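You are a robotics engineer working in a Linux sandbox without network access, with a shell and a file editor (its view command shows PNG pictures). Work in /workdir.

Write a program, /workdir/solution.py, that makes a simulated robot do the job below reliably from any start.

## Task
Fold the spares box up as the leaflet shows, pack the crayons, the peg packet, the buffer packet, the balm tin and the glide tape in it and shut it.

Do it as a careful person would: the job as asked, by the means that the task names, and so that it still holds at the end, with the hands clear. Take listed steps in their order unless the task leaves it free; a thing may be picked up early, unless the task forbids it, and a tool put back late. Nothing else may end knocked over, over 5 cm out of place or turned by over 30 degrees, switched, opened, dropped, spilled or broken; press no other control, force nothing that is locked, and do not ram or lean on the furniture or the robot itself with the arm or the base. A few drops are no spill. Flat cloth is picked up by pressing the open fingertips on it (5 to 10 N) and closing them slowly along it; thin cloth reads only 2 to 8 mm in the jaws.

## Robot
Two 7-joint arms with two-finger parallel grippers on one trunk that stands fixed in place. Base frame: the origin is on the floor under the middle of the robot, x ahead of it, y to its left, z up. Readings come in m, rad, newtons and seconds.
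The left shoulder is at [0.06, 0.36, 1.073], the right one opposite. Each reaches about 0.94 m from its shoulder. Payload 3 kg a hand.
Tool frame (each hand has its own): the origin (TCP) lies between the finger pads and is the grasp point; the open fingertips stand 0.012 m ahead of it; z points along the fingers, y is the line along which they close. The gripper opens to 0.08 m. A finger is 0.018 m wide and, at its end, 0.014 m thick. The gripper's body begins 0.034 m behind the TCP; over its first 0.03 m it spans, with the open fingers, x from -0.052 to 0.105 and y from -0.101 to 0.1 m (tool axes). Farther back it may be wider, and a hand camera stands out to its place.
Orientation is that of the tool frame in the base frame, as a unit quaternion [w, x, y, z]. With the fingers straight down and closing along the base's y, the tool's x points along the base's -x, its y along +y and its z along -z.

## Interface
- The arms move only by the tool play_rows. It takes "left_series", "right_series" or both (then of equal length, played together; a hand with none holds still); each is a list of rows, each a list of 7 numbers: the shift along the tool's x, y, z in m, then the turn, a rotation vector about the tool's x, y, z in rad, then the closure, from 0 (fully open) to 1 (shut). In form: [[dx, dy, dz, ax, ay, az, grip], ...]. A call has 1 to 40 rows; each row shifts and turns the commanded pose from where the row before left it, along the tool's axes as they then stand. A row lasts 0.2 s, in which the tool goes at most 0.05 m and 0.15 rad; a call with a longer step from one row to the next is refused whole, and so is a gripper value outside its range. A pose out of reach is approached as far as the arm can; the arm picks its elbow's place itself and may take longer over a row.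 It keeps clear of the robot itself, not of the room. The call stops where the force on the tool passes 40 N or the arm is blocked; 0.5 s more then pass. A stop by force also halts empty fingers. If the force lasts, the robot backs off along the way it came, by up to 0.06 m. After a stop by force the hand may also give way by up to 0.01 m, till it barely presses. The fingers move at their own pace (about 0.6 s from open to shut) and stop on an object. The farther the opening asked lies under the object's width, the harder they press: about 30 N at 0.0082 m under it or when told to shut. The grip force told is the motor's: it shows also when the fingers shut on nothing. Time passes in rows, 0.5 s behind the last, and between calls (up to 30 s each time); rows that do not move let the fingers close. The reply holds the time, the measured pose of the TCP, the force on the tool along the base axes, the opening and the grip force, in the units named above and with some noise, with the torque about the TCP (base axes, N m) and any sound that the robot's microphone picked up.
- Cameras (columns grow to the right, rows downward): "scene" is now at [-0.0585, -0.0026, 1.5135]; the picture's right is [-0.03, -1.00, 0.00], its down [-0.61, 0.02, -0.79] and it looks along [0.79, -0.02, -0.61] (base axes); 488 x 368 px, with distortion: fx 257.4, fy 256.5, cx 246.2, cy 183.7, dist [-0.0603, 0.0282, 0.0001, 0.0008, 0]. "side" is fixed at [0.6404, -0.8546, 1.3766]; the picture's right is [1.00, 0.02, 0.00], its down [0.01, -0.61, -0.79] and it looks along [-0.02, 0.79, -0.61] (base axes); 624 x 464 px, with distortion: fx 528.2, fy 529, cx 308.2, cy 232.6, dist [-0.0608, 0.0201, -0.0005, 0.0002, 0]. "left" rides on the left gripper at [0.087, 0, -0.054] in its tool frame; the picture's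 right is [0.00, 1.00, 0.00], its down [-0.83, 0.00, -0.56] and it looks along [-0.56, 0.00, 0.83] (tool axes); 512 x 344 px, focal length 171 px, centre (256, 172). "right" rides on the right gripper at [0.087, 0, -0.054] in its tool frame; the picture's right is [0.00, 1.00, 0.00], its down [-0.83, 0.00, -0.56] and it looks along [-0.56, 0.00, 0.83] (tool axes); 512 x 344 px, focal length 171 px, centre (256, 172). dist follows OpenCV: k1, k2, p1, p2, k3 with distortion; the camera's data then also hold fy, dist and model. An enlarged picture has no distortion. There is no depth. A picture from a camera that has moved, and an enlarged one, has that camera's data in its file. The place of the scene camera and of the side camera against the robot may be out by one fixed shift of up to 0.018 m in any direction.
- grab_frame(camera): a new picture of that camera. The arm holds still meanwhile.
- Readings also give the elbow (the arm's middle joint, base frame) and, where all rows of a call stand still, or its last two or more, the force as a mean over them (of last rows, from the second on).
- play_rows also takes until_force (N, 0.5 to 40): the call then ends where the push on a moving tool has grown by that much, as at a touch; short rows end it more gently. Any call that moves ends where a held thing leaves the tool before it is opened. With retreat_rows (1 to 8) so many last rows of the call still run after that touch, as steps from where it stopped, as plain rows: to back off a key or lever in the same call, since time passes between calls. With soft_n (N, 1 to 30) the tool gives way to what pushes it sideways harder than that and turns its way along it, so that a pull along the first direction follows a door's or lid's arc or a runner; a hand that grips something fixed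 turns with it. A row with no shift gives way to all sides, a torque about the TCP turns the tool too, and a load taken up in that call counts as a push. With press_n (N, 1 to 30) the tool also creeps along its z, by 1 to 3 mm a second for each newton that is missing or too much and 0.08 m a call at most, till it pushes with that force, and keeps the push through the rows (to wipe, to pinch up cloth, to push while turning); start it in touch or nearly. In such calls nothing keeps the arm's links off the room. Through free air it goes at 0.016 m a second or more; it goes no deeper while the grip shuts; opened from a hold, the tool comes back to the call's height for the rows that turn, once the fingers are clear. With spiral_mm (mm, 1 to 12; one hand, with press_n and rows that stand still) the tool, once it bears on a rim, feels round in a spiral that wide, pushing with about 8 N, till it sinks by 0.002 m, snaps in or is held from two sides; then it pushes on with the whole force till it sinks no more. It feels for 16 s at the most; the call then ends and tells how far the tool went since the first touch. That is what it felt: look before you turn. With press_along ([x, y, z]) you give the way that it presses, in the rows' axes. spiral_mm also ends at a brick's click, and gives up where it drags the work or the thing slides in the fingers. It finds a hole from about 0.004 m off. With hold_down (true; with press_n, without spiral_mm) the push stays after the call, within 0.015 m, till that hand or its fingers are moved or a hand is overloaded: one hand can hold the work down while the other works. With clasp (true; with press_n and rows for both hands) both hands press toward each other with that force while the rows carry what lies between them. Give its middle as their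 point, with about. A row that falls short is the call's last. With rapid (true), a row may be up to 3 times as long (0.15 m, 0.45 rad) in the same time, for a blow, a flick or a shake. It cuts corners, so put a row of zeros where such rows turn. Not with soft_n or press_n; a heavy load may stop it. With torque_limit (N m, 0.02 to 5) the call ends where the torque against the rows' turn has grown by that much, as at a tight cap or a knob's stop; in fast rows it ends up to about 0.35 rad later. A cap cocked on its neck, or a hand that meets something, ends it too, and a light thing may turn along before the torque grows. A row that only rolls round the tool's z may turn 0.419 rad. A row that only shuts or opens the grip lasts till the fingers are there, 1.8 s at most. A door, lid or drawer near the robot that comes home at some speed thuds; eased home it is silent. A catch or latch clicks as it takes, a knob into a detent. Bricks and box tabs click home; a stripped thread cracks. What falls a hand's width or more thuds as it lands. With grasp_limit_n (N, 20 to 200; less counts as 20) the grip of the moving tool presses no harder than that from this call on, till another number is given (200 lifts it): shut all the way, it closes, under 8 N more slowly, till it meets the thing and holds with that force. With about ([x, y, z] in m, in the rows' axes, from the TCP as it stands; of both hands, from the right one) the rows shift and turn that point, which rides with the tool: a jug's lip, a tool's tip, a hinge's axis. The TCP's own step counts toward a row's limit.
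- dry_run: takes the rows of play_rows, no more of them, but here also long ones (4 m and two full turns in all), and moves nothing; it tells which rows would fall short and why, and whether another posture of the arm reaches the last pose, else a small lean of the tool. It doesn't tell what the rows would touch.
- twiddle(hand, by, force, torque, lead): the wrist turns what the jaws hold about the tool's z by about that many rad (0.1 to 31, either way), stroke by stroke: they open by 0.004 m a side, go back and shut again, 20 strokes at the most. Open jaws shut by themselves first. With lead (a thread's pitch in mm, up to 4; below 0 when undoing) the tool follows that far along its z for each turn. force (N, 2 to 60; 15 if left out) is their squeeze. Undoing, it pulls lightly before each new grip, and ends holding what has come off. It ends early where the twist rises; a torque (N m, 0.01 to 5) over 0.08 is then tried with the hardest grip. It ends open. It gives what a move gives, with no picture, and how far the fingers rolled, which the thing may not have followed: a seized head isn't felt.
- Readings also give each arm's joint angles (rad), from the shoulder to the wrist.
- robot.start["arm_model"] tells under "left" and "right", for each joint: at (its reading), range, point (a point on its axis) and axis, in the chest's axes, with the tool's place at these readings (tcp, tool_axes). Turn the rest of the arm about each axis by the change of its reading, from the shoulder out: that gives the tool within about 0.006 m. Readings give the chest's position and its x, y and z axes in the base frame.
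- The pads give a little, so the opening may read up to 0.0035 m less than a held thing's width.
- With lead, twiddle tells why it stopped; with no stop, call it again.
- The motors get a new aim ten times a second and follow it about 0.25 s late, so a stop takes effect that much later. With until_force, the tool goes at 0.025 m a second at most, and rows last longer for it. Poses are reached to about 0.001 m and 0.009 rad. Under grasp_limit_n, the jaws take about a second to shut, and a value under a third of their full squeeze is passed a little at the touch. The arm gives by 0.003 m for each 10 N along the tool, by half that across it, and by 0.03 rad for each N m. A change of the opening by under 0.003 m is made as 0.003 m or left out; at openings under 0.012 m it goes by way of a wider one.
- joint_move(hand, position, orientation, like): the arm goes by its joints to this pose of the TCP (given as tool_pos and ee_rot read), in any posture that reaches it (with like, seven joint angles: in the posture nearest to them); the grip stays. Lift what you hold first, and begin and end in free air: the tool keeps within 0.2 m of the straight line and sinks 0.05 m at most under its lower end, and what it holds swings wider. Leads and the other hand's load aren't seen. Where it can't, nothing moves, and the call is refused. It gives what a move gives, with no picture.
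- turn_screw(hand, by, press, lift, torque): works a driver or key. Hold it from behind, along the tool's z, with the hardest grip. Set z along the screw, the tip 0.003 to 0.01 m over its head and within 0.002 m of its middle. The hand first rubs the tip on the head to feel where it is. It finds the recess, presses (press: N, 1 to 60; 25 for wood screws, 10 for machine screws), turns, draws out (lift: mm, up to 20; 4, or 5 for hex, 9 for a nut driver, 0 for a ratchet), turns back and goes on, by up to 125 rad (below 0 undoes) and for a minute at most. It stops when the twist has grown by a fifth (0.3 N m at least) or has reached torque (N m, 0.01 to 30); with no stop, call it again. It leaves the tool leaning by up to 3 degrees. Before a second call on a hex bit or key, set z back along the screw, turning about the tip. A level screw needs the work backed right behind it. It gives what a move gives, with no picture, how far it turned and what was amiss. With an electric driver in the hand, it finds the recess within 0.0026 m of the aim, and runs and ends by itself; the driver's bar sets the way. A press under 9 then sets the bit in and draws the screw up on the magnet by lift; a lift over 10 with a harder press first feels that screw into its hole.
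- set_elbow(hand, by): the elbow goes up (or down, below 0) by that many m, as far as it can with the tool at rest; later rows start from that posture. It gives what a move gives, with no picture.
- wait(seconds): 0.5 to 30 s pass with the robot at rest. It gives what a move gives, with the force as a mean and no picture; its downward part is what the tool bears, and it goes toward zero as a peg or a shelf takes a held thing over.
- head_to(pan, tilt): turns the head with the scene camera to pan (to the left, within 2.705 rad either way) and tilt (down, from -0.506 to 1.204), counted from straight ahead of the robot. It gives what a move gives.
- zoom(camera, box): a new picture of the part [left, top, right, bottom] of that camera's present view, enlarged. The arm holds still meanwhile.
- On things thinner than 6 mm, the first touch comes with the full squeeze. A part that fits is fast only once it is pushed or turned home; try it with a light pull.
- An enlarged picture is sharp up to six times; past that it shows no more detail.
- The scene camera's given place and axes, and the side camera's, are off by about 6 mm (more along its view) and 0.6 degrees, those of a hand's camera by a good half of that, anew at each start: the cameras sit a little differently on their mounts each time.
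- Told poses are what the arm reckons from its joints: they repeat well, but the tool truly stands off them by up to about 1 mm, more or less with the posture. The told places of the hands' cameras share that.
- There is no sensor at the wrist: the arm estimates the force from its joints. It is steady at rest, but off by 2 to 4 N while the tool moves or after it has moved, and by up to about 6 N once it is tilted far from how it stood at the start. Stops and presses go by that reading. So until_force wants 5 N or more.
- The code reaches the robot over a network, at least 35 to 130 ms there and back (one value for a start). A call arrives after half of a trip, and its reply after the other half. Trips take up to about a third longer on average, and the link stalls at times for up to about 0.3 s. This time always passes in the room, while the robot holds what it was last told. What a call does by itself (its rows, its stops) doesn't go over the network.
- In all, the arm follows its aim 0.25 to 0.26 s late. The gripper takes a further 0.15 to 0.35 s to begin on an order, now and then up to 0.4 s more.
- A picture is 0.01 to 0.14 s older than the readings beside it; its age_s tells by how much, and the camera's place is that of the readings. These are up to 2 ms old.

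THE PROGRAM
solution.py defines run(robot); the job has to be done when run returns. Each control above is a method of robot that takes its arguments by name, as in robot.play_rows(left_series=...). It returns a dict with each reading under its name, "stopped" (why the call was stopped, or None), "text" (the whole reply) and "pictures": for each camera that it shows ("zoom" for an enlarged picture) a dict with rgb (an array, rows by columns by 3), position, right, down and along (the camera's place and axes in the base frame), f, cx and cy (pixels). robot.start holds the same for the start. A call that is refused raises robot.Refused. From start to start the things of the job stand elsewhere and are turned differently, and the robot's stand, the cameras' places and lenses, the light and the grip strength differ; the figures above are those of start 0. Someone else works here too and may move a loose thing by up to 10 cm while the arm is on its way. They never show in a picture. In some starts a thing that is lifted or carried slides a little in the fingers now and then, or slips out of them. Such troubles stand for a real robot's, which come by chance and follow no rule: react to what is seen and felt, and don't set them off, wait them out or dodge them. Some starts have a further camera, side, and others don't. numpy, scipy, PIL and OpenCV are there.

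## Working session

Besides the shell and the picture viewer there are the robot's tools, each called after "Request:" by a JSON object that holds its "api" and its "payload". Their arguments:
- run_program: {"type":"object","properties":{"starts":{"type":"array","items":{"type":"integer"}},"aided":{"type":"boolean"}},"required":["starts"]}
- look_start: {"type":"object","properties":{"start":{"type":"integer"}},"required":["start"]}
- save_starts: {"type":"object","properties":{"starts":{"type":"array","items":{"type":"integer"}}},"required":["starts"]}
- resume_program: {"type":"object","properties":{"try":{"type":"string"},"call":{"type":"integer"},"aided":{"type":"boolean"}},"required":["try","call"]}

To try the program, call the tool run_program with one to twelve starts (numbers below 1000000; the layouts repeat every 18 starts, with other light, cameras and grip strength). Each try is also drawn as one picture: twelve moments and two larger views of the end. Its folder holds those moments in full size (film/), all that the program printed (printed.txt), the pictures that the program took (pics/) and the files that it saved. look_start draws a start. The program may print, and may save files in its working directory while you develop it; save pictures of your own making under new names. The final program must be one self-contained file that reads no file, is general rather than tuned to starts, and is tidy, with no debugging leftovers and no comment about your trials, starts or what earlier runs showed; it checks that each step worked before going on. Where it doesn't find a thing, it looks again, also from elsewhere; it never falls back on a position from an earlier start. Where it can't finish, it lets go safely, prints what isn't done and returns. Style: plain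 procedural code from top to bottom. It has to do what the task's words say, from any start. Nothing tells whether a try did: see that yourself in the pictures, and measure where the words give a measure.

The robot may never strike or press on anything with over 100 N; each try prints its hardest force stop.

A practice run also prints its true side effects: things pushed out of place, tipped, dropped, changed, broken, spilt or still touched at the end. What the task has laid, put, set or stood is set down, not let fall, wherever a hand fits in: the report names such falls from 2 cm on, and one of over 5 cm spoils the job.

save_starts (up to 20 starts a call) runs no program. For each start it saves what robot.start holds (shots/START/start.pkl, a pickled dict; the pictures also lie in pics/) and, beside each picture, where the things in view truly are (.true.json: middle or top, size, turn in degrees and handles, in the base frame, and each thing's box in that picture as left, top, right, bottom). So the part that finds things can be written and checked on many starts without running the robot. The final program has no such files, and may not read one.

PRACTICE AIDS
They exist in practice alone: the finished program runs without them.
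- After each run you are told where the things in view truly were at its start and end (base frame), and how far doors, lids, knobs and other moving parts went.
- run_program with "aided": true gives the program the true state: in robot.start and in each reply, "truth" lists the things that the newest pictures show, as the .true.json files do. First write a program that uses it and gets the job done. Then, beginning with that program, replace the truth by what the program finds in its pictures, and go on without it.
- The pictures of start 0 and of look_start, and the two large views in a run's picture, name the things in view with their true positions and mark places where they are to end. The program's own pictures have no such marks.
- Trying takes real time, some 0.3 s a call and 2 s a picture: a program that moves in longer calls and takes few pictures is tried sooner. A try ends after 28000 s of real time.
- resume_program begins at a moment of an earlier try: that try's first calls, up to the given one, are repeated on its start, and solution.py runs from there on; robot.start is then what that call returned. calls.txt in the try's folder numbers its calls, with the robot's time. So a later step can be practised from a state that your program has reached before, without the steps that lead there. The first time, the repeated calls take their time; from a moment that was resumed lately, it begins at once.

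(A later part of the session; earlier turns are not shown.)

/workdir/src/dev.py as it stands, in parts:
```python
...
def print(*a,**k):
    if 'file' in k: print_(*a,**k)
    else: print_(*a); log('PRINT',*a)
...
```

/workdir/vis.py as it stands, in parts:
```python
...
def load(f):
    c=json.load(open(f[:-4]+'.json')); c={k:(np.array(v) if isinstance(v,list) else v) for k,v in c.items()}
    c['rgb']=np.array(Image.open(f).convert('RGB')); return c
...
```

Request:
{"api": "run_program", "payload": {"starts": [108,109,110,111,112,113], "aided": false}}

```text
start 108: the program ran to its end; ended at 1069 s after 566 calls; force stops 0; side effects: none; picture: runs/100_start108/film.png
truly, at the start (base frame, m): spares box middle [0.691, -0.08, 0.741], turned -2.0 degrees; crayons middle [0.697, 0.306, 0.749], turned -9.0 degrees; spares box inside top [0.691, -0.079, 0.743], turned -2.0 degrees; peg packet middle [0.783, 0.339, 0.75], turned -107.0 degrees; buffer packet middle [0.624, -0.387, 0.749], turned -107.0 degrees; balm tin middle [0.729, -0.398, 0.75], turned -85.0 degrees; glide tape middle [0.924, -0.276, 0.749], turned -65.0 degrees; spares box left lid wing middle [0.586, 0.145, 0.741], turned to 0.0 degrees (shut 90.0, open 0.0); spares box lid middle [0.697, 0.139, 0.741], turned to 0.0 degrees (shut 90.0, open 0.0); spares box lid flap middle [0.7, 0.241, 0.741], turned to 0.0 degrees (shut 90.0, open 0.0); spares box back wall middle [0.694, 0.032, 0.741], turned to -0.0 degrees (shut 90.0, open 0.0); spares box left back ear middle [0.572, 0.035, 0.741], turned to 0.0 degrees (shut 90.0, open 0.0); spares box left front ear middle [0.566, -0.189, 0.741], turned to -0.0 degrees (shut 90.0, open 0.0); spares box right lid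 wing middle [0.809, 0.139, 0.741], turned to 0.0 degrees (shut 90.0, open 0.0); spares box right back ear middle [0.816, 0.028, 0.741], turned to 0.0 degrees (shut 90.0, open 0.0); spares box left side middle [0.569, -0.077, 0.741], turned to 0.0 degrees (shut 90.0, open 0.0)
truly, at the end (base frame, m): spares box middle [0.647, -0.118, 0.741], turned 2.0 degrees; crayons middle [0.606, -0.062, 0.752], turned 1.0 degrees; spares box inside top [0.647, -0.116, 0.743], turned 2.0 degrees; peg packet middle [0.684, -0.062, 0.753], turned -177.0 degrees; buffer packet middle [0.648, -0.142, 0.752], turned -89.0 degrees; balm tin middle [0.591, -0.133, 0.753], turned -83.0 degrees; glide tape middle [0.702, -0.131, 0.752], turned -64.0 degrees; spares box wall top middle [0.65, -0.202, 0.793], turned to 79.7 degrees (shut 90.0, open 0.0); spares box front wall middle [0.65, -0.205, 0.767], turned to 89.5 degrees (shut 90.0, open 0.0); spares box inner wall middle [0.65, -0.198, 0.769], turned to 99.4 degrees (shut 90.0, open 0.0); spares box lid flap middle [0.65, -0.193, 0.767], turned to 85.8 degrees (shut 90.0, open 0.0); spares box right front ear middle [0.716, -0.199, 0.766], turned to 89.6 degrees (shut 90.0, open 0.0); spares box left front ear middle [0.582, -0.203, 0.767], turned to 89.6 degrees (shut 90.0, open 0.0); spares box lid middle [0.647, -0.111, 0.79], turned to 94.0 degrees (shut 90.0, open 0.0); spares box back wall middle [0.645, -0.03, 0.767], turned to 87.6 degrees (shut 90.0, open 0.0); spares box right back ear middle [0.712, -0.033, 0.766], turned to 89.5 degrees (shut 90.0, open 0.0)
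truly, parts that move: spares box left lid wing turns from 90 (shut) to 0 (open) degrees: 0 at the start, 0 to 155.9 on the way, 92.4 at the end; spares box lid turns from 90 (shut) to 0 (open) degrees: 0 at the start, -0.1 to 94.1 on the way, 94 at the end; spares box lid flap turns from 90 (shut) to 0 (open) degrees: 0 at the start, 0 to 118 on the way, 85.8 at the end; spares box back wall turns from 90 (shut) to 0 (open) degrees: -0 at the start, -0.4 to 90.5 on the way, 87.6 at the end; spares box left back ear turns from 90 (shut) to 0 (open) degrees: 0 at the start, -45.5 to 145.6 on the way, 89.5 at the end; spares box left front ear turns from 90 (shut) to 0 (open) degrees: -0 at the start, -42.9 to 145.7 on the way, 89.6 at the end; spares box right lid wing turns from 90 (shut) to 0 (open) degrees: 0 at the start, 0 to 156.9 on the way, 93.2 at the end; spares box right back ear turns from 90 (shut) to 0 (open) degrees: 0 at the start, -33.7 to 146.1 on the way, 89.5 at the end

start 109: the program ran to its end; ended at 1100 s after 575 calls; force stops 0; side effects: none; picture: runs/100_start109/film.png
truly, at the start (base frame, m): spares box middle [0.689, -0.085, 0.741], turned -9.0 degrees; crayons middle [0.694, 0.361, 0.749], turned -16.0 degrees; spares box inside top [0.69, -0.083, 0.743], turned -9.0 degrees; peg packet middle [0.845, 0.332, 0.75], turned -101.0 degrees; buffer packet middle [0.605, -0.398, 0.749], turned -88.0 degrees; balm tin middle [0.724, -0.396, 0.75], turned -78.0 degrees; glide tape middle [0.859, -0.374, 0.749], turned -84.0 degrees; spares box left lid wing middle [0.615, 0.153, 0.741], turned to 0.0 degrees (shut 90.0, open 0.0); spares box lid flap middle [0.742, 0.232, 0.741], turned to 0.0 degrees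 (shut 90.0, open 0.0); spares box lid middle [0.725, 0.131, 0.741], turned to 0.0 degrees (shut 90.0, open 0.0); spares box left back ear middle [0.587, 0.045, 0.741], turned to 0.0 degrees (shut 90.0, open 0.0); spares box back wall middle [0.708, 0.026, 0.741], turned to -0.0 degrees (shut 90.0, open 0.0); spares box inner wall middle [0.662, -0.252, 0.741], turned to -0.0 degrees (shut 90.0, open 0.0); spares box right lid wing middle [0.836, 0.116, 0.741], turned to 0.0 degrees (shut 90.0, open 0.0); spares box left front ear middle [0.551, -0.176, 0.741], turned to -0.0 degrees (shut 90.0, open 0.0); spares box wall top middle [0.666, -0.224, 0.741], turned to -0.0 degrees (shut 90.0, open 0.0)
truly, at the end (base frame, m): spares box middle [0.647, -0.115, 0.741], turned 3.0 degrees; crayons middle [0.605, -0.06, 0.752], turned 1.0 degrees; spares box inside top [0.647, -0.113, 0.743], turned 3.0 degrees; peg packet middle [0.686, -0.058, 0.753], turned -178.0 degrees; buffer packet middle [0.648, -0.137, 0.752], turned -87.0 degrees; balm tin middle [0.592, -0.132, 0.753], turned -75.0 degrees; glide tape middle [0.703, -0.128, 0.752], turned -81.0 degrees; spares box wall top middle [0.651, -0.198, 0.793], turned to 79.6 degrees (shut 90.0, open 0.0); spares box front wall middle [0.651, -0.201, 0.767], turned to 89.5 degrees (shut 90.0, open 0.0); spares box inner wall middle [0.651, -0.194, 0.769], turned to 99.4 degrees (shut 90.0, open 0.0); spares box lid flap middle [0.651, -0.19, 0.767], turned to 85.7 degrees (shut 90.0, open 0.0); spares box right front ear middle [0.718, -0.195, 0.767], turned to 89.6 degrees (shut 90.0, open 0.0); spares box left front ear middle [0.584, -0.201, 0.767], turned to 89.6 degrees (shut 90.0, open 0.0); spares box lid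 middle [0.647, -0.107, 0.79], turned to 94.0 degrees (shut 90.0, open 0.0); spares box back wall middle [0.643, -0.027, 0.767], turned to 87.6 degrees (shut 90.0, open 0.0); spares box right back ear middle [0.711, -0.028, 0.767], turned to 89.5 degrees (shut 90.0, open 0.0)
truly, parts that move: spares box left lid wing turns from 90 (shut) to 0 (open) degrees: 0 at the start, 0 to 156.7 on the way, 93 at the end; spares box lid flap turns from 90 (shut) to 0 (open) degrees: 0 at the start, 0 to 122.3 on the way, 85.7 at the end; spares box lid turns from 90 (shut) to 0 (open) degrees: 0 at the start, -0.1 to 94.1 on the way, 94 at the end; spares box left back ear turns from 90 (shut) to 0 (open) degrees: 0 at the start, -44.5 to 143.6 on the way, 89.5 at the end; spares box back wall turns from 90 (shut) to 0 (open) degrees: -0 at the start, -0.9 to 90.5 on the way, 87.6 at the end; spares box inner wall turns from 90 (shut) to 0 (open) degrees: -0 at the start, -0 to 104.6 on the way, 99.4 at the end; spares box right lid wing turns from 90 (shut) to 0 (open) degrees: 0 at the start, 0 to 158.7 on the way, 94.2 at the end; spares box left front ear turns from 90 (shut) to 0 (open) degrees: -0 at the start, -41.3 to 146.5 on the way, 89.6 at the end

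start 110: the program ran to its end; ended at 1057 s after 564 calls; force stops 0; side effects: none; picture: runs/100_start110/film.png
truly, at the start (base frame, m): spares box middle [0.697, -0.125, 0.741], turned 2.0 degrees; crayons middle [0.639, 0.299, 0.749], turned 6.0 degrees; spares box inside top [0.697, -0.123, 0.743], turned 2.0 degrees; peg packet middle [0.811, 0.279, 0.75], turned -116.0 degrees; buffer packet middle [0.607, -0.393, 0.749], turned -69.0 degrees; balm tin middle [0.718, -0.372, 0.75], turned -72.0 degrees; glide tape middle [0.816, -0.428, 0.749], turned -102.0 degrees; spares box left lid wing middle [0.579, 0.094, 0.741], turned to 0.0 degrees (shut 90.0, open 0.0); spares box left back ear middle [0.572, -0.017, 0.741], turned to 0.0 degrees (shut 90.0, open 0.0); spares box lid middle [0.691, 0.094, 0.741], turned to 0.0 degrees (shut 90.0, open 0.0); spares box lid flap middle [0.688, 0.197, 0.741], turned to 0.0 degrees (shut 90.0, open 0.0); spares box left front ear middle [0.578, -0.241, 0.741], turned to -0.0 degrees (shut 90.0, open 0.0); spares box inner wall middle [0.702, -0.294, 0.741], turned to -0.0 degrees (shut 90.0, open 0.0); spares box back wall middle [0.694, -0.013, 0.741], turned to -0.0 degrees (shut 90.0, open 0.0); spares box wall top middle [0.701, -0.266, 0.741], turned to -0.0 degrees (shut 90.0, open 0.0); spares box front wall middle [0.7, -0.237, 0.741], turned to -0.0 degrees (shut 90.0, open 0.0)
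truly, at the end (base frame, m): spares box middle [0.648, -0.118, 0.741], turned 2.0 degrees; crayons middle [0.607, -0.062, 0.752], turned 0.0 degrees; spares box inside top [0.648, -0.116, 0.743], turned 2.0 degrees; peg packet middle [0.685, -0.061, 0.753], turned -178.0 degrees; buffer packet middle [0.649, -0.142, 0.752], turned -89.0 degrees; balm tin middle [0.592, -0.134, 0.753], turned -71.0 degrees; glide tape middle [0.704, -0.133, 0.752], turned -101.0 degrees; spares box wall top middle [0.651, -0.201, 0.793], turned to 79.5 degrees (shut 90.0, open 0.0); spares box front wall middle [0.651, -0.204, 0.767], turned to 89.5 degrees (shut 90.0, open 0.0); spares box inner wall middle [0.651, -0.197, 0.769], turned to 99.6 degrees (shut 90.0, open 0.0); spares box lid flap middle [0.65, -0.193, 0.767], turned to 85.9 degrees (shut 90.0, open 0.0); spares box right front ear middle [0.717, -0.199, 0.767], turned to 89.6 degrees (shut 90.0, open 0.0); spares box left front ear middle [0.583, -0.203, 0.767], turned to 89.6 degrees (shut 90.0, open 0.0); spares box lid middle [0.648, -0.111, 0.79], turned to 93.9 degrees (shut 90.0, open 0.0); spares box back wall middle [0.646, -0.03, 0.767], turned to 87.6 degrees (shut 90.0, open 0.0); spares box right back ear middle [0.714, -0.032, 0.766], turned to 89.5 degrees (shut 90.0, open 0.0)
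truly, parts that move: spares box left lid wing turns from 90 (shut) to 0 (open) degrees: 0 at the start, 0 to 156 on the way, 92.8 at the end; spares box left back ear turns from 90 (shut) to 0 (open) degrees: 0 at the start, -30.8 to 144.5 on the way, 89.4 at the end; spares box lid turns from 90 (shut) to 0 (open) degrees: 0 at the start, -0.1 to 93.9 on the way, 93.9 at the end; spares box lid flap turns from 90 (shut) to 0 (open) degrees: 0 at the start, 0 to 121.4 on the way, 85.9 at the end; spares box left front ear turns from 90 (shut) to 0 (open) degrees: -0 at the start, -30.9 to 146.9 on the way, 89.6 at the end; spares box inner wall turns from 90 (shut) to 0 (open) degrees: -0 at the start, -0 to 109.3 on the way, 99.6 at the end; spares box back wall turns from 90 (shut) to 0 (open) degrees: -0 at the start, -0.7 to 90.5 on the way, 87.6 at the end; spares box wall top turns from 90 (shut) to 0 (open) degrees: -0 at the start, -0.1 to 98.6 on the way, 79.5 at the end

start 111: the program ran to its end; ended at 1044 s after 563 calls; force stops 0; side effects: none; picture: runs/100_start111/film.png
truly, at the start (base frame, m): spares box middle [0.704, -0.096, 0.741], turned 10.0 degrees; crayons middle [0.773, 0.361, 0.749], turned -9.0 degrees; spares box inside top [0.703, -0.094, 0.743], turned 10.0 degrees; peg packet middle [0.825, 0.271, 0.75], turned -44.0 degrees; buffer packet middle [0.599, -0.388, 0.749], turned -117.0 degrees; balm tin middle [0.735, -0.393, 0.75], turned -52.0 degrees; glide tape middle [0.938, -0.289, 0.749], turned -115.0 degrees; spares box left lid wing middle [0.555, 0.104, 0.741], turned to 0.0 degrees (shut 90.0, open 0.0); spares box left front ear middle [0.603, -0.228, 0.741], turned to -0.0 degrees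 (shut 90.0, open 0.0); spares box lid flap middle [0.648, 0.221, 0.741], turned to 0.0 degrees (shut 90.0, open 0.0); spares box lid middle [0.666, 0.12, 0.741], turned to 0.0 degrees (shut 90.0, open 0.0); spares box left side middle [0.583, -0.117, 0.741], turned to 0.0 degrees (shut 90.0, open 0.0); spares box left back ear middle [0.564, -0.007, 0.741], turned to 0.0 degrees (shut 90.0, open 0.0); spares box back wall middle [0.684, 0.015, 0.741], turned to -0.0 degrees (shut 90.0, open 0.0); spares box inner wall middle [0.733, -0.263, 0.741], turned to -0.0 degrees (shut 90.0, open 0.0); spares box wall top middle [0.728, -0.235, 0.741], turned to -0.0 degrees (shut 90.0, open 0.0)
truly, at the end (base frame, m): spares box middle [0.646, -0.122, 0.741], turned 0.0 degrees; crayons middle [0.609, -0.064, 0.752], turned -1.0 degrees; spares box inside top [0.646, -0.12, 0.743], turned 0.0 degrees; peg packet middle [0.686, -0.064, 0.753], turned 0.0 degrees; buffer packet middle [0.648, -0.147, 0.752], turned -91.0 degrees; balm tin middle [0.593, -0.136, 0.753], turned -53.0 degrees; glide tape middle [0.705, -0.137, 0.752], turned -114.0 degrees; spares box wall top middle [0.646, -0.206, 0.793], turned to 79.5 degrees (shut 90.0, open 0.0); spares box front wall middle [0.646, -0.209, 0.767], turned to 89.6 degrees (shut 90.0, open 0.0); spares box inner wall middle [0.646, -0.202, 0.769], turned to 99.6 degrees (shut 90.0, open 0.0); spares box lid flap middle [0.646, -0.197, 0.77], turned to 86.9 degrees (shut 90.0, open 0.0); spares box right front ear middle [0.713, -0.206, 0.766], turned to 89.6 degrees (shut 90.0, open 0.0); spares box left front ear middle [0.579, -0.205, 0.766], turned to 89.6 degrees (shut 90.0, open 0.0); spares box lid middle [0.646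, -0.115, 0.792], turned to 92.9 degrees (shut 90.0, open 0.0); spares box back wall middle [0.646, -0.034, 0.767], turned to 87.6 degrees (shut 90.0, open 0.0); spares box right lid wing middle [0.737, -0.118, 0.772], turned to 93.3 degrees (shut 90.0, open 0.0)
truly, parts that move: spares box left lid wing turns from 90 (shut) to 0 (open) degrees: 0 at the start, 0 to 155.9 on the way, 92.9 at the end; spares box left front ear turns from 90 (shut) to 0 (open) degrees: -0 at the start, -42.7 to 146.9 on the way, 89.6 at the end; spares box lid flap turns from 90 (shut) to 0 (open) degrees: 0 at the start, 0 to 124.2 on the way, 86.9 at the end; spares box lid turns from 90 (shut) to 0 (open) degrees: 0 at the start, -0.1 to 93 on the way, 92.9 at the end; spares box left side turns from 90 (shut) to 0 (open) degrees: 0 at the start, 0 to 150.7 on the way, 91.5 at the end; spares box left back ear turns from 90 (shut) to 0 (open) degrees: 0 at the start, -44.4 to 146 on the way, 89.5 at the end; spares box back wall turns from 90 (shut) to 0 (open) degrees: -0 at the start, -0.3 to 90.5 on the way, 87.6 at the end; spares box inner wall turns from 90 (shut) to 0 (open) degrees: -0 at the start, -0 to 110.1 on the way, 99.6 at the end

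start 112: the program ran to its end; ended at 1063 s after 568 calls; force stops 0; side effects: none; picture: runs/100_start112/film.png
truly, at the start (base frame, m): spares box middle [0.715, -0.099, 0.741], turned 2.0 degrees; crayons middle [0.679, 0.3, 0.749], turned 12.0 degrees; spares box inside top [0.715, -0.097, 0.743], turned 2.0 degrees; peg packet middle [0.84, 0.289, 0.75], turned -74.0 degrees; buffer packet middle [0.594, -0.396, 0.749], turned -84.0 degrees; balm tin middle [0.715, -0.377, 0.75], turned -99.0 degrees; glide tape middle [0.896, -0.306, 0.749], turned -77.0 degrees; spares box left front ear middle [0.597, -0.215, 0.741], turned to -0.0 degrees (shut 90.0, open 0.0); spares box left side middle [0.593, -0.103, 0.741], turned to 0.0 degrees (shut 90.0, open 0.0); spares box inner wall middle [0.721, -0.268, 0.741], turned to -0.0 degrees (shut 90.0, open 0.0); spares box wall top middle [0.72, -0.24, 0.741], turned to -0.0 degrees (shut 90.0, open 0.0); spares box left lid wing middle [0.595, 0.12, 0.741], turned to 0.0 degrees (shut 90.0, open 0.0); spares box front wall middle [0.719, -0.211, 0.741], turned to -0.0 degrees (shut 90.0, open 0.0); spares box left back ear middle [0.589, 0.009, 0.741], turned to 0.0 degrees (shut 90.0, open 0.0); spares box lid middle [0.707, 0.121, 0.741], turned to 0.0 degrees (shut 90.0, open 0.0); spares box lid flap middle [0.703, 0.223, 0.741], turned to 0.0 degrees (shut 90.0, open 0.0)
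truly, at the end (base frame, m): spares box middle [0.647, -0.114, 0.741], turned 3.0 degrees; crayons middle [0.606, -0.065, 0.752], turned 3.0 degrees; spares box inside top [0.647, -0.113, 0.743], turned 3.0 degrees; peg packet middle [0.686, -0.062, 0.753], turned 2.0 degrees; buffer packet middle [0.652, -0.142, 0.752], turned -86.0 degrees; balm tin middle [0.593, -0.14, 0.753], turned -94.0 degrees; glide tape middle [0.706, -0.133, 0.752], turned -75.0 degrees; spares box wall top middle [0.652, -0.198, 0.793], turned to 81.1 degrees (shut 90.0, open 0.0); spares box front wall middle [0.652, -0.201, 0.767], turned to 89.5 degrees (shut 90.0, open 0.0); spares box inner wall middle [0.652, -0.194, 0.768], turned to 98.0 degrees (shut 90.0, open 0.0); spares box lid flap middle [0.651, -0.189, 0.768], turned to 86.4 degrees (shut 90.0, open 0.0); spares box right front ear middle [0.718, -0.194, 0.766], turned to 89.6 degrees (shut 90.0, open 0.0); spares box left front ear middle [0.585, -0.201, 0.766], turned to 89.6 degrees (shut 90.0, open 0.0); spares box lid middle [0.647, -0.107, 0.791], turned to 93.4 degrees (shut 90.0, open 0.0); spares box back wall middle [0.642, -0.027, 0.767], turned to 87.6 degrees (shut 90.0, open 0.0); spares box right back ear middle [0.71, -0.027, 0.766], turned to 89.5 degrees (shut 90.0, open 0.0)
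truly, parts that move: spares box left front ear turns from 90 (shut) to 0 (open) degrees: -0 at the start, -42.1 to 146.8 on the way, 89.6 at the end; spares box left side turns from 90 (shut) to 0 (open) degrees: 0 at the start, 0 to 151 on the way, 91.4 at the end; spares box inner wall turns from 90 (shut) to 0 (open) degrees: -0 at the start, -0 to 110.1 on the way, 98 at the end; spares box wall top turns from 90 (shut) to 0 (open) degrees: -0 at the start, -0.1 to 97.4 on the way, 81.1 at the end; spares box left lid wing turns from 90 (shut) to 0 (open) degrees: 0 at the start, 0 to 156.6 on the way, 92.9 at the end; spares box front wall turns from 90 (shut) to 0 (open) degrees: -0 at the start, -0.1 to 90.5 on the way, 89.5 at the end; spares box left back ear turns from 90 (shut) to 0 (open) degrees: 0 at the start, -45.8 to 144.7 on the way, 89.5 at the end; spares box lid turns from 90 (shut) to 0 (open) degrees: 0 at the start, 0 to 93.5 on the way, 93.4 at the end

start 113: the program ran to its end; ended at 1465 s after 889 calls; force stops 0; side effects: spares crayons was dropped, not set down; crayons was let fall 5 cm into its place; picture: runs/100_start113/film.png
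truly, at the start (base frame, m): spares box middle [0.726, -0.127, 0.741], turned 12.0 degrees; crayons middle [0.643, 0.333, 0.749], turned -36.0 degrees; spares box inside top [0.726, -0.126, 0.743], turned 12.0 degrees; peg packet middle [0.83, 0.302, 0.75], turned -84.0 degrees; buffer packet middle [0.633, -0.42, 0.749], turned -123.0 degrees; balm tin middle [0.726, -0.42, 0.75], turned -57.0 degrees; glide tape middle [0.836, -0.411, 0.749], turned -99.0 degrees; spares box lid flap middle [0.66, 0.188, 0.741], turned to 0.0 degrees (shut 90.0, open 0.0); spares box left lid wing middle [0.571, 0.068, 0.741], turned to 0.0 degrees (shut 90.0, open 0.0); spares box lid middle [0.681, 0.087, 0.741], turned to 0.0 degrees (shut 90.0, open 0.0); spares box left back ear middle [0.584, -0.043, 0.741], turned to 0.0 degrees (shut 90.0, open 0.0); spares box back wall middle [0.703, -0.017, 0.741], turned to -0.0 degrees (shut 90.0, open 0.0); spares box right lid wing middle [0.79, 0.114, 0.741], turned to 0.0 degrees (shut 90.0, open 0.0); spares box right back ear middle [0.823, 0.007, 0.741], turned to 0.0 degrees (shut 90.0, open 0.0); spares box left side middle [0.607, -0.152, 0.741], turned to 0.0 degrees (shut 90.0, open 0.0)
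truly, at the end (base frame, m): spares box middle [0.569, -0.124, 0.741], turned 3.0 degrees; crayons middle [0.608, 0.023, 0.758], turned -24.0 degrees; spares box inside top [0.569, -0.122, 0.743], turned 3.0 degrees; peg packet middle [0.605, -0.07, 0.753], turned 4.0 degrees; buffer packet middle [0.572, -0.148, 0.752], turned -87.0 degrees; balm tin middle [0.516, -0.143, 0.753], turned -54.0 degrees; glide tape middle [0.625, -0.138, 0.752], turned -102.0 degrees; spares box wall top middle [0.573, -0.207, 0.793], turned to 81.8 degrees (shut 90.0, open 0.0); spares box right lid wing middle [0.649, 0.103, 0.761], turned to 91.2 degrees (shut 90.0, open 0.0); spares box right front ear middle [0.639, -0.204, 0.766], turned to 89.6 degrees (shut 90.0, open 0.0); spares box front wall middle [0.573, -0.211, 0.767], turned to 89.5 degrees (shut 90.0, open 0.0); spares box inner wall middle [0.573, -0.204, 0.768], turned to 97.4 degrees (shut 90.0, open 0.0); spares box lid flap middle [0.553, 0.183, 0.762], turned to 71.8 degrees (shut 90.0, open 0.0); spares box lid middle [0.558, 0.095, 0.742], turned to -0.1 degrees (shut 90.0, open 0.0); spares box left front ear middle [0.506, -0.211, 0.766], turned to 89.6 degrees (shut 90.0, open 0.0); spares box right back ear middle [0.632, -0.036, 0.766], turned to 86.8 degrees (shut 90.0, open 0.0)
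truly, parts that move: spares box lid flap turns from 90 (shut) to 0 (open) degrees: 0 at the start, 0 to 122.5 on the way, 71.8 at the end; spares box left lid wing turns from 90 (shut) to 0 (open) degrees: 0 at the start, 0 to 155.2 on the way, 92.3 at the end; spares box lid turns from 90 (shut) to 0 (open) degrees: 0 at the start, -0.1 to 2 on the way, -0.1 at the end; spares box left back ear turns from 90 (shut) to 0 (open) degrees: 0 at the start, -44 to 144.6 on the way, 85.6 at the end; spares box back wall turns from 90 (shut) to 0 (open) degrees: -0 at the start, -0.9 to 1.5 on the way, 0.1 at the end; spares box right lid wing turns from 90 (shut) to 0 (open) degrees: 0 at the start, 0 to 157.5 on the way, 91.2 at the end; spares box right back ear turns from 90 (shut) to 0 (open) degrees: 0 at the start, -34 to 146.8 on the way, 86.8 at the end; spares box left side turns from 90 (shut) to 0 (open) degrees: 0 at the start, 0 to 150.6 on the way, 91.4 at the end
Broke off while packing the crayons: stopped in row 14 (left hand): the held thing left the tool; the commanded pose is now the measured one
Broke off while packing the crayons: it is not where it was seen
Broke off while packing the crayons: it is not where it was seen
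Broke off while packing the crayons: it is not where it was seen
Broke off while packing the crayons: it is not where it was seen
Broke off while packing the crayons: it is not where it was seen
Broke off while packing the crayons: it is not where it was seen
Broke off while packing the crayons: it is not where it was seen
Broke off while packing the crayons: it is not where it was seen
Broke off while packing the crayons: it is not where it was seen
Broke off while packing the crayons: it is not where it was seen
Broke off while packing the crayons: it is not where it was seen
Broke off while packing the crayons: it is not where it was seen
Broke off while packing the crayons: it is not where it was seen
Broke off while packing the crayons: it is not where it was seen
Broke off while packing the crayons: it is not where it was seen
Broke off while packing the crayons: it is not where it was seen
Broke off while packing the crayons: it is not where it was seen
Broke off while packing the crayons: it is not where it was seen
Broke off while packing the crayons: it is not where it was seen
Broke off while packing the crayons: it is not where it was seen
Broke off while packing the crayons: it is not where it was seen
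Broke off while packing the crayons: it is not where it was seen
Broke off while packing the crayons: it is not where it was seen
Not done: packing it, shutting it (these are not packed: crayons)
```

View /workdir/runs/100_start113/film.png

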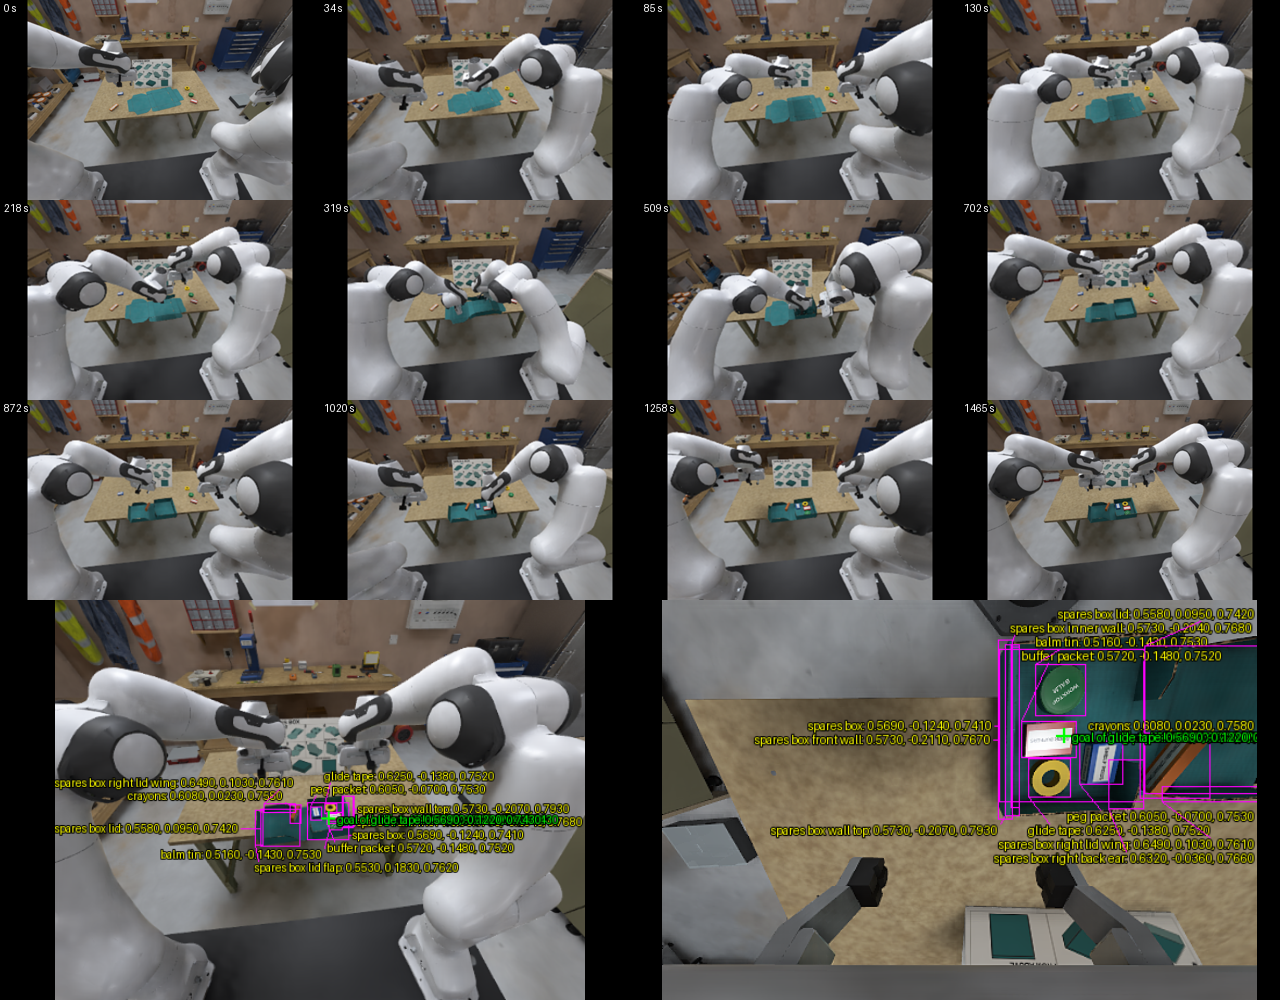

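```bash
cd /workdir/runs/100_start113 && ls | head -20; ls pics | wc -l; grep -n -i "left the tool" calls.txt | cut -c1-300; sed -n 395,440p calls.txt | cut -c1-220
```

```text
calls.txt
film
film.png
pics
printed.txt
solution.py
390
395 762.2 s grab_frame
396 765.1 s play_rows
397 766.9 s joint_move
398 768.1 s play_rows
399 768.1 s grab_frame
400 769.2 s play_rows
401 770.8 s play_rows
402 772.8 s play_rows
403 774.0 s play_rows
404 775.1 s play_rows
405 778.6 s play_rows
406 780.2 s wait
407 781.7 s play_rows
408 784.5 s play_rows
409 787.4 s play_rows
410 789.6 s joint_move
411 791.2 s play_rows
412 792.7 s joint_move
413 792.7 s grab_frame
414 792.8 s grab_frame
415 795.5 s joint_move
416 797.4 s joint_move
417 797.5 s grab_frame
418 800.6 s play_rows
419 802.0 s joint_move
420 803.1 s play_rows
421 803.1 s grab_frame
422 804.7 s play_rows
423 807.5 s play_rows
424 810.1 s play_rows
425 812.2 s joint_move
426 813.3 s play_rows
427 814.5 s joint_move
428 814.5 s grab_frame
429 814.6 s grab_frame
430 817.2 s joint_move
431 818.3 s joint_move
432 818.4 s grab_frame
433 820.7 s play_rows
434 822.1 s joint_move
435 823.2 s play_rows
436 823.3 s grab_frame
437 824.8 s play_rows
438 827.5 s play_rows
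439 830.2 s play_rows
440 832.3 s joint_move
```

```bash
cd /workdir/runs/100_start113 && ls pics | grep png | sed -n 75,110p | tr '\n' ' '; echo; cat /workdir/src/dev.py; cat /workdir/R
```

```text
471_left.png 478_left.png 479_right.png 482_left.png 486_left.png 494_left.png 495_right.png 498_left.png 502_left.png 509_left.png 510_right.png 513_left.png 517_left.png 525_left.png 526_right.png 529_left.png 533_left.png 540_left.png 541_right.png 544_left.png 548_left.png 556_left.png 557_right.png 560_left.png 564_left.png 571_left.png 572_right.png 575_left.png 577_left.png 580_left.png 590_left.png 595_left.png 602_left.png 608_left.png 611_right.png 615_right.png 

# ================= dev =================
import pickle, time, traceback
np.set_printoptions(precision=1,suppress=True,linewidth=220)
LOG=open('log.txt','w'); D={'n':0,'T':{},'k':0}
def log(*a): print(*a,file=LOG,flush=True)
print_=print
def print(*a,**k):
    if 'file' in k: print_(*a,**k)
    else: print_(*a); log('PRINT',*a)
TN={'left side':'near side','right side':'far side','left front ear':'near front ear','right front ear':'far front ear','left back ear':'near back ear','right back ear':'far back ear','lid flap':'flap','left lid wing':'near wing','right lid wing':'far wing'}
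SH={'near side':'sN','far side':'sF','near front ear':'eNf','far front ear':'eFf','near back ear':'eNb','far back ear':'eFb','front wall':'h1','wall top':'h2','inner wall':'h3','back wall':'h4','lid':'h5','flap':'fl','near wing':'wN','far wing':'wF'}
def true_state():
    T=D['T']
    if 'spares box' not in T: return None
    b=T['spares box'][1]; st=dict(world,x=b['centre'][0]*1000,y=b['centre'][1]*1000,yaw=b['yaw']); piv=[]
    for k,(n,t) in T.items():
        m=k.replace('spares box ',''); m=TN.get(m,m)
        if m in SH:
            st[m]=t['now']
            if n>=D['n']-2: piv.append((m,np.array(t['pivot'][:2])*1000))
    def res(p):
        F=panel_frames(dict(st,x=p[0],y=p[1],yaw=p[2])); r=[p[:2]-np.array(b['centre'][:2])*1000,[(p[2]-b['yaw'])*.7]]
        for m,q in piv:
            i=list(PANELS).index(m); c=np.r_[np.mean(PANELS[m][1][:2],0),0]
            if 'wing' in m: c[1]=219.3
            if 'ear' in m: c[0]=np.sign(c[0])*122.9
            r.append((F[0][i]@c+F[1][i])[:2]-q)
        return np.concatenate(r)
    st['x'],st['y'],st['yaw']=least_squares(res,[st['x'],st['y'],st['yaw']],loss='soft_l1').x
    return st
def dump_world(): return {k:({n:p.round(1).tolist() for n,p in v.items()} if k=='things' else round(float(v),3)) for k,v in world.items() if k!='doubt'}
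def tab():
    try: a,b,c=[D['T']['spares box '+k][1]['now'] for k in('front wall','wall top','inner wall')]
    except KeyError: return ''
    return f"h2={b:.1f} tab {-86.5-51.2*cos(a)-6.8*cos(a+b)-52*cos(a+b+c):.2f}/{1.5+51.2*sin(a)+6.8*sin(a+b)+52*sin(a+b+c):.2f}"
def tip():
    try: a,b,c=[D['T']['spares box '+k][1]['now'] for k in('back wall','lid','lid flap')]
    except KeyError: return ''
    return f"h4={a:.1f} h5={b:.1f} fl={c:.1f} tip {86.5+51.1*cos(a)+162.9*cos(a+b)+43.7*cos(a+b+c):.1f}/{1.5+51.1*sin(a)+162.9*sin(a+b)+43.7*sin(a+b+c):.1f} y={D['T']['spares box'][1]['centre'][1]*1000-world['y']:.1f}"
class Spy:
    def __init__(s,r): s.r=r; s.start=r.start; s.Refused=r.Refused
    def __getattr__(s,n):
        def f(**k):
            try: r=getattr(s.r,n)(**k)
            except s.Refused as e: D['n']+=1; log(f"#{D['n']} REFUSED {n} {e}",k if n=='joint_move' else ''); raise
            D['n']+=1
            for t in r.get('truth',[]):
                o=D['T'].get(t['name'])
                if o and t['name'] in THINGS and D.get('watch') and np.linalg.norm(np.subtract(t['centre'],o[1]['centre']))>.0035: log('MOVED',t['name'],o[0],D['n'],np.array(o[1]['centre'])*1000,np.array(t['centre'])*1000,t['yaw'],t['tilt'])
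                D['T'][t['name']]=(D['n'],t)
            if n in('play_rows','joint_move','wait'):
                extra=[l[:200] for l in r['text'].split('\n') if l and not l.startswith(('left_','right_','time_s','chest','head pan','left joints','right joints','stops so far'))]
                F={h[0]:np.round(r[h+'_ft_force']) for h in HANDS}; hs=[h for h in HANDS if h+'_series' in k or k.get('hand')==h]
                fr=[x.name for x in traceback.extract_stack() if x.name not in('f','play','go','<lambda>','work','run','<module>','fold_box','_run_code','_run_module_as_main','dev_run')][-2:]
                A=' '.join(f"{SH[m]}{t['now']:.0f}" for t in r.get('truth',[]) for m in [TN.get(t['name'][11:],t['name'][11:])] if m in SH and abs(t['now']-D.get(m,0))>2)
                if 'seat_tabs' in fr or 'walk_tabs' in fr: A=tab()
                if 'tuck_flap' in fr or 'swing_lid' in fr: A=tip()
                for t in r.get('truth',[]):
                    m=TN.get(t['name'][11:],t['name'][11:])
                    if m in SH and abs(t['now']-D.get(m,0))>2: D[m]=t['now']
                log(f"{'!' if extra or r['stopped'] else '.'}#{D['n']}",'>'.join(fr),*[f"{h[0].upper()} z{r[h+'_tool_pos'][2]*1000-752:.1f} w{r[h+'_width']*1000:.1f} q{np.round(np.degrees(r[h+'_joint angles'])).astype(int)}" for h in hs],'F',F['l'],F['r'],A,*extra)
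            return r
        return f
_locate=locate
def locate(views,moved=()):
    before=dict(world); t0=time.process_time(); ok=_locate(views,moved); st=true_state(); D['k']+=1
    pickle.dump(dict(views=[{k:v for k,v in w.items() if k not in('smooth','teal','purity')} for w in views],before=before,moved=moved,true=st,things={k:v[1] for k,v in D['T'].items() if k in THINGS}),open(f"view{D['k']:02d}_{D['n']}.pkl",'wb'))
    f,e=support(views,world)
    s=f"SEE #{D['n']} {ok} {f}/{e} {time.process_time()-t0:.0f}s "+str(np.array([world[k] for k in('x','y','yaw')]))
    if st:
        s+=' err'+str(np.array([world[k]-st[k] for k in('x','y','yaw')]))+' '+' '.join(f"{SH[m]}={st[m]:.0f}"+(f"({world[m]-st[m]:+.0f})" if abs(world[m]-st[m])>2.5 else '') for m in SH if abs(st[m])>2.5 or abs(world[m])>2.5)
        if USE_TRUTH is True: world.update(st); ok=True
    else: s+=' '+' '.join(f"{SH[m]}={world[m]:.0f}" for m in SH if abs(world[m])>2.5)
    log(s+(f" in={overhang():.0f}" if 'edge' in world else '')); return ok
_find_thing=find_thing
def find_thing(view,name,*a,**k):
    p=_find_thing(view,name,*a,**k); t=D['T'].get(name); D['k']+=1
    if 'dump' in D: pickle.dump(dict(view={k:v for k,v in view.items() if k not in('smooth','teal','purity')},name=name,world=dict(world),true=t and t[1]),open(f"thing{D['k']:02d}_{D['n']}.pkl",'wb'))
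    if t:
        q=np.array([*np.array(t[1]['centre'][:2])*1000,t[1]['yaw']])
        if 'dump' in D: log('THING',name,q,None if p is None else np.r_[p[:2]-q[:2],(p[2]-q[2]+90)%180-90])
        if t[0]>=D['n']-1 and (USE_TRUTH is True or USE_TRUTH and p is None and 'dump' in D): return q
    elif 'dump' in D: log('THING',name,p)
    return p
_check_box=check_box
def check_box(hand):
    global support
    s=support
    b=np.array([world[k] for k in('x','y','yaw')])
    def spy(*a,**k):
        r=s(*a,**k); log('CHECK',hand,traceback.extract_stack()[-5].name,*r,np.array([world[k] for k in('x','y','yaw')])-b); return r
    support=spy
    try: _check_box(hand)
    finally: support=s
_work=work
def skip(what):
    if 'from' in D and D['from'] in what: del D['from']
    return 'from' in D
def work(what,*a):
    if skip(what): return
    D['watch']='shutting' in what
    log(f"STEP {what} #{D['n']} STATE",repr((dump_world(),{h:arm[h].round(2).tolist() for h in HANDS}))); _work(what,*a)
_pack=pack
def pack(name):
    if skip('pack '+name): return
    D['dump']=1; log(f"STEP pack {name} #{D['n']} STATE",repr((dump_world(),{h:arm[h].round(2).tolist() for h in HANDS}))); return _pack(name)
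_run=run
def run(robot):
    _run(Spy(robot)); log('END',{k:(np.array(v[1]['centre'])*1000,v[1]['tilt']) for k,v in D['T'].items() if k in THINGS})
#!/usr/bin/env python3
# R run step-pattern truth|vis 'code'  : build a solution that resumes at that STEP
import sys,re,subprocess,textwrap
run,pat,mode=sys.argv[1:4]; code=sys.argv[4] if len(sys.argv)>4 else sys.stdin.read()
l=[l for l in open(f'/workdir/runs/{run}/log.txt') if l.startswith('STEP') and re.search(pat,l.split('STATE')[0])][0]
if code=='rest': code=f"D['from']={pat!r}\nfold_box(); pack_box(); shut_box()"
n=int(re.search(r'#(\d+)',l)[1]); st=l.split('STATE')[1].strip()
subprocess.run(['/workdir/B',mode])
open('/workdir/solution.py','a').write(f'''
def mark(what): log(f"STEP {{what}} #{{D['n']}} STATE",repr((dump_world(),{{h:arm[h].round(2).tolist() for h in HANDS}})))
def dev_run():
{textwrap.indent(textwrap.dedent(code).strip(),'    ')}
def run(robot):
    w,a={st}
    D['n']={n}; world.update(w,doubt=0); world.setdefault('latched',w['inner wall']>90); world['things']={{k:np.array(v) for k,v in w.get('things',{{}}).items()}}; arm.update({{h:np.array(a[h]) for h in a}},robot=Spy(robot),clicks=0,reply=robot.start)
    for t in robot.start.get('truth',[]): D['T'][t['name']]=(D['n'],t)
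    try: dev_run()
    except Failed as e: log('FAILED',e)
''')
print(run,n)
```

```bash
cd /workdir/runs/100_start113 && ls pics | grep png | sed -n 55,76p | tr '\n' ' '; python3 -c "
from PIL import Image
fs=['396_left','400_left','414_left','415_right','418_left','422_left','433_left','437_left','471_left']
import os
al=sorted(f for f in os.listdir('pics') if f.endswith('png'))
i=[k for k,f in enumerate(al) if int(f[:3])>=395][0]
fs=al[i:i+9]; print(fs)
W=Image.new('RGB',(512*3,344*3))
for k,f in enumerate(fs): W.paste(Image.open('pics/'+f),(512*(k%3),344*(k//3)))
W.save('/workdir/w/m.png')
"
```

```text
321_right.png 348_left.png 349_right.png 353_right.png 362_left.png 379_left.png 380_right.png 384_left.png 388_right.png 410_left.png 411_right.png 415_right.png 423_left.png 440_left.png 441_right.png 444_left.png 448_left.png 463_left.png 464_right.png 467_left.png 471_left.png 478_left.png ['410_left.png', '411_right.png', '415_right.png', '423_left.png', '440_left.png', '441_right.png', '444_left.png', '448_left.png', '463_left.png']
```

View /workdir/w/m.png

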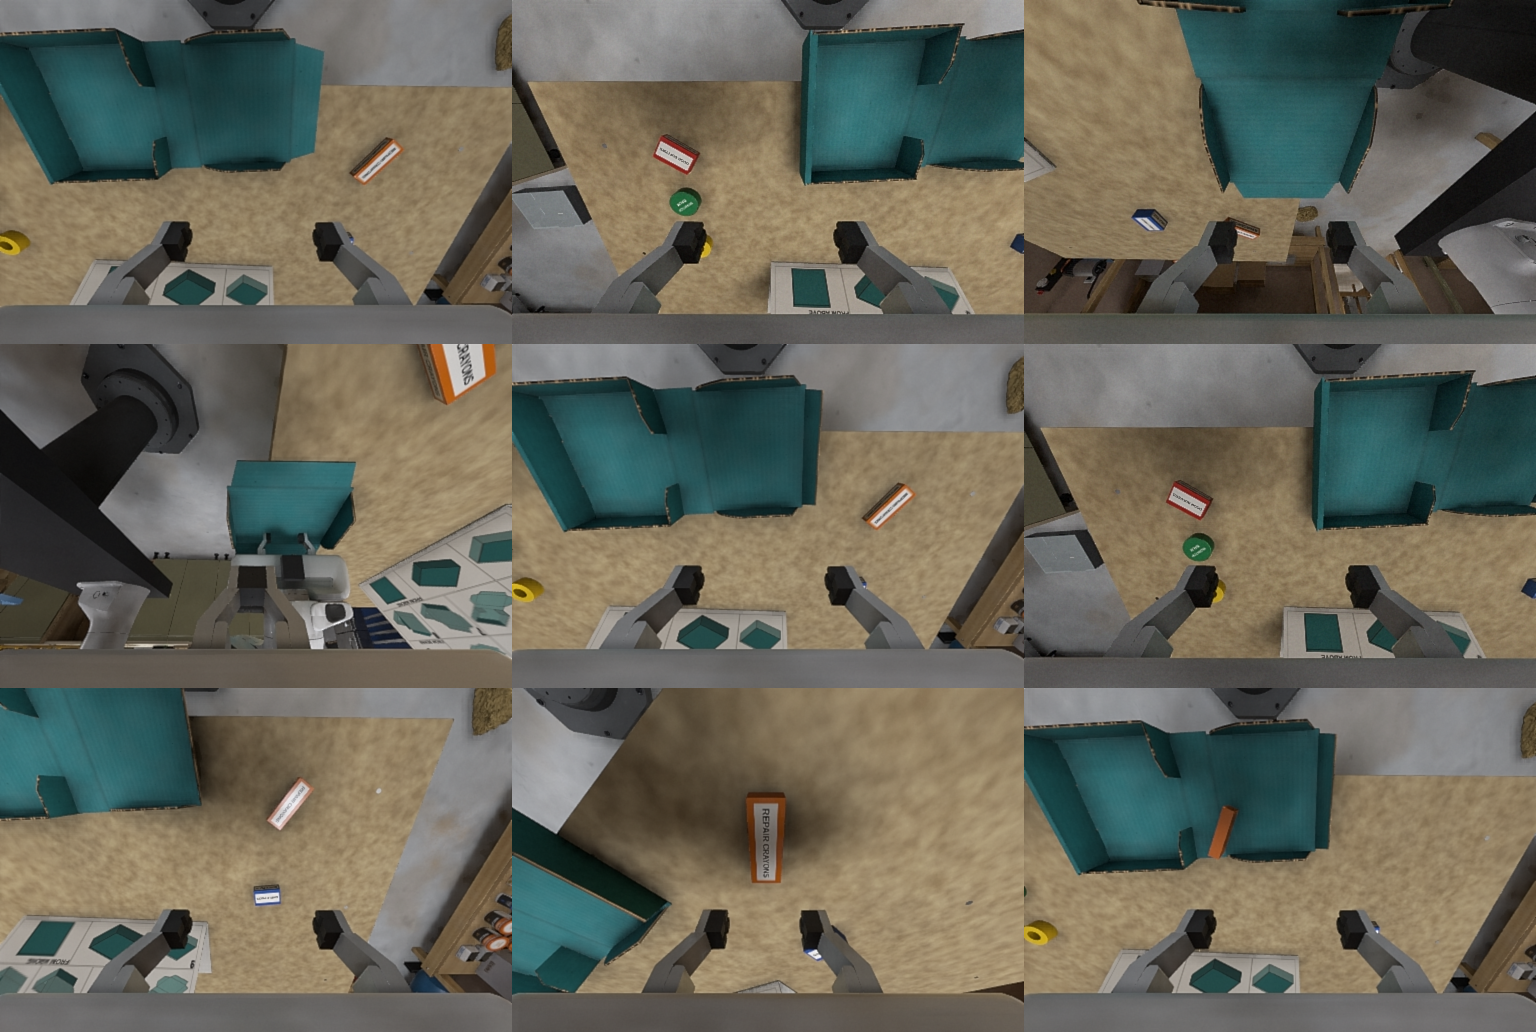

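```bash
cd /workdir && ls runs | tail -20; python3 - <<'E'
import pickle,glob
f=sorted(glob.glob('runs/099*/thing*.pkl'))[0]
d=pickle.load(open(f,'rb')); print(d['true'])
E
grep -l "left the tool" runs/*/printed.txt | tr '\n' ' '; grep -h "left the tool" runs/09*/printed.txt | cut -c1-120; cat M; cat N; cat w/tt.py | head -40
```

```text
093_start20
093_start21
093_start22
094_start13
095_start13
096_start18
097_start23
097_start25
097_start28
097_start31
097_start35
097_start36
098_start36
099_start36
100_start108
100_start109
100_start110
100_start111
100_start112
100_start113
{'name': 'glide tape', 'centre': [0.629, -0.135, 0.752], 'size': [0.052, 0.052, 0.019], 'yaw': -63.0, 'tilt': 0, 'foot_top_z': [0.743, 0.762]}
runs/058_start2/printed.txt runs/065_start10/printed.txt runs/065_start3/printed.txt runs/070_start10/printed.txt runs/070_start3/printed.txt runs/090_start7/printed.txt runs/090_start8/printed.txt runs/092_start11/printed.txt runs/092_start13/printed.txt runs/097_start35/printed.txt runs/097_start36/printed.txt runs/100_start113/printed.txt Broke off while packing the crayons: stopped in row 3 (left hand): the held thing left the tool; the commanded pose is n
Broke off while packing the balm tin: stopped in row 7 (right hand): the held thing left the tool; the commanded pose is
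Broke off while packing the peg packet: stopped in row 3 (left hand): the held thing left the tool; the commanded pose i
Broke off while packing the glide tape: stopped in row 7 (right hand): the held thing left the tool; the commanded pose 
Broke off while packing the buffer packet: stopped in row 3 (right hand): the held thing left the tool; the commanded po
Broke off while packing the buffer packet: stopped in row 12 (right hand): the held thing left the tool; the commanded p
Broke off while packing the crayons: stopped in row 5 (left hand): the held thing left the tool; the commanded pose is n
Broke off while packing the crayons: stopped in row 1 (left hand): the held thing left the tool; the commanded pose is n
#!/bin/bash
# summary of the latest run(s): M [pattern] [width]
n=$(ls runs | sort | tail -1 | cut -d_ -f1)
for d in runs/${n}_*; do echo "== $d"; grep -v '^\.' $d/log.txt | sed -e 's/ STATE.*//' -e 's/  */ /g' -e 's/the force on the tool passed its limit/F/' -e 's/; the commanded pose.*//' | grep -E "${1:-.}" | cut -c1-${2:-230}; done
#!/bin/bash
# N run from to [width]: per-call details
sed -e 's/ STATE.*//' -e 's/  */ /g' -e 's/the force on the tool passed its limit/F/' -e 's/; the commanded pose.*//' -e 's/\[ /[/g' -e 's/\. / /g' -e 's/\.\]/]/g' runs/$1/log.txt | awk -v a=$2 -v b=$3 '{ if (match($0,/#[0-9]+/)) n=substr($0,RSTART+1,RLENGTH-1)+0; if (n>=a && n<=b) print }' | grep -v viewpoints | cut -c1-${4:-170}
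import pickle,glob,sys,time,numpy as np,cv2
np.set_printoptions(precision=1,suppress=True)
src=open('/workdir/src/c_see.py').read(); k=src.rindex("    return np.array(min(found)")
exec(open('/workdir/src/a_head.py').read()+src[:k]+"    return (np.array(min(found)[1:]),-min(found)[0]) if found else (None,0)\n")
R={}; seen=set()
def test(tag,v,name,t,kind):
    q=np.r_[np.array(t['centre'][:2])*1000,t['yaw']]; foot=t['centre'][2]*1000-t['size'][2]*500
    P=project(v,world,prism(name,*q,foot)); inside=((P>2)&(P<[510,342])).all()
    p,s=find_thing(v,name); e=np.inf if p is None else np.linalg.norm(p[:2]-q[:2])
    if foot>741.5: kind='box'
    if not inside or kind=='far':
        if e>12 and s>0.3: print('FALSE',tag,name,p,round(s,2),'inside' if inside else '')
        if not inside: return
    a=0 if p is None or THINGS[name][1] else abs((p[2]-q[2]+90)%180-90)
    R.setdefault((kind,name),[]).append((e,s,a))
    if kind!='far' and (e>5 or s<.6): print(tag,name,kind,round(e,1),round(s,2))
for f in sorted(sum([glob.glob('/workdir/runs/'+a+'/thing*.pkl') for a in sys.argv[1:]],[])):
    d=pickle.load(open(f,'rb')); key=(f.split('/')[-2],f.split('_')[-1],d['name'])
    if not d['true'] or key in seen: continue
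    seen.add(key); v=analysed(d['view']); world.update(d['world']); test(f[14:],v,d['name'],d['true'],'near' if v['position'][2]<.93 else 'look')
for f in sorted(sum([glob.glob('/workdir/runs/'+a+'/view0[12]*.pkl') for a in sys.argv[1:]],[])):
    d=pickle.load(open(f,'rb')); world.update(d['before'])
    for v in d['views']:
        v=analysed(v)
        for n,t in d['things'].items(): test(f[14:]+v['hand'],v,n,t,'far')
for k in sorted(R):
    r=np.array(R[k]); ok=r[:,0]<12; print(k,f"{ok.sum()}/{len(r)}",*([f"err {r[ok,0].mean():.1f} max {r[ok,0].max():.1f} ang {r[ok,2].max():.0f} score min {r[ok,1].min():.2f}"] if ok.any() else []))
```

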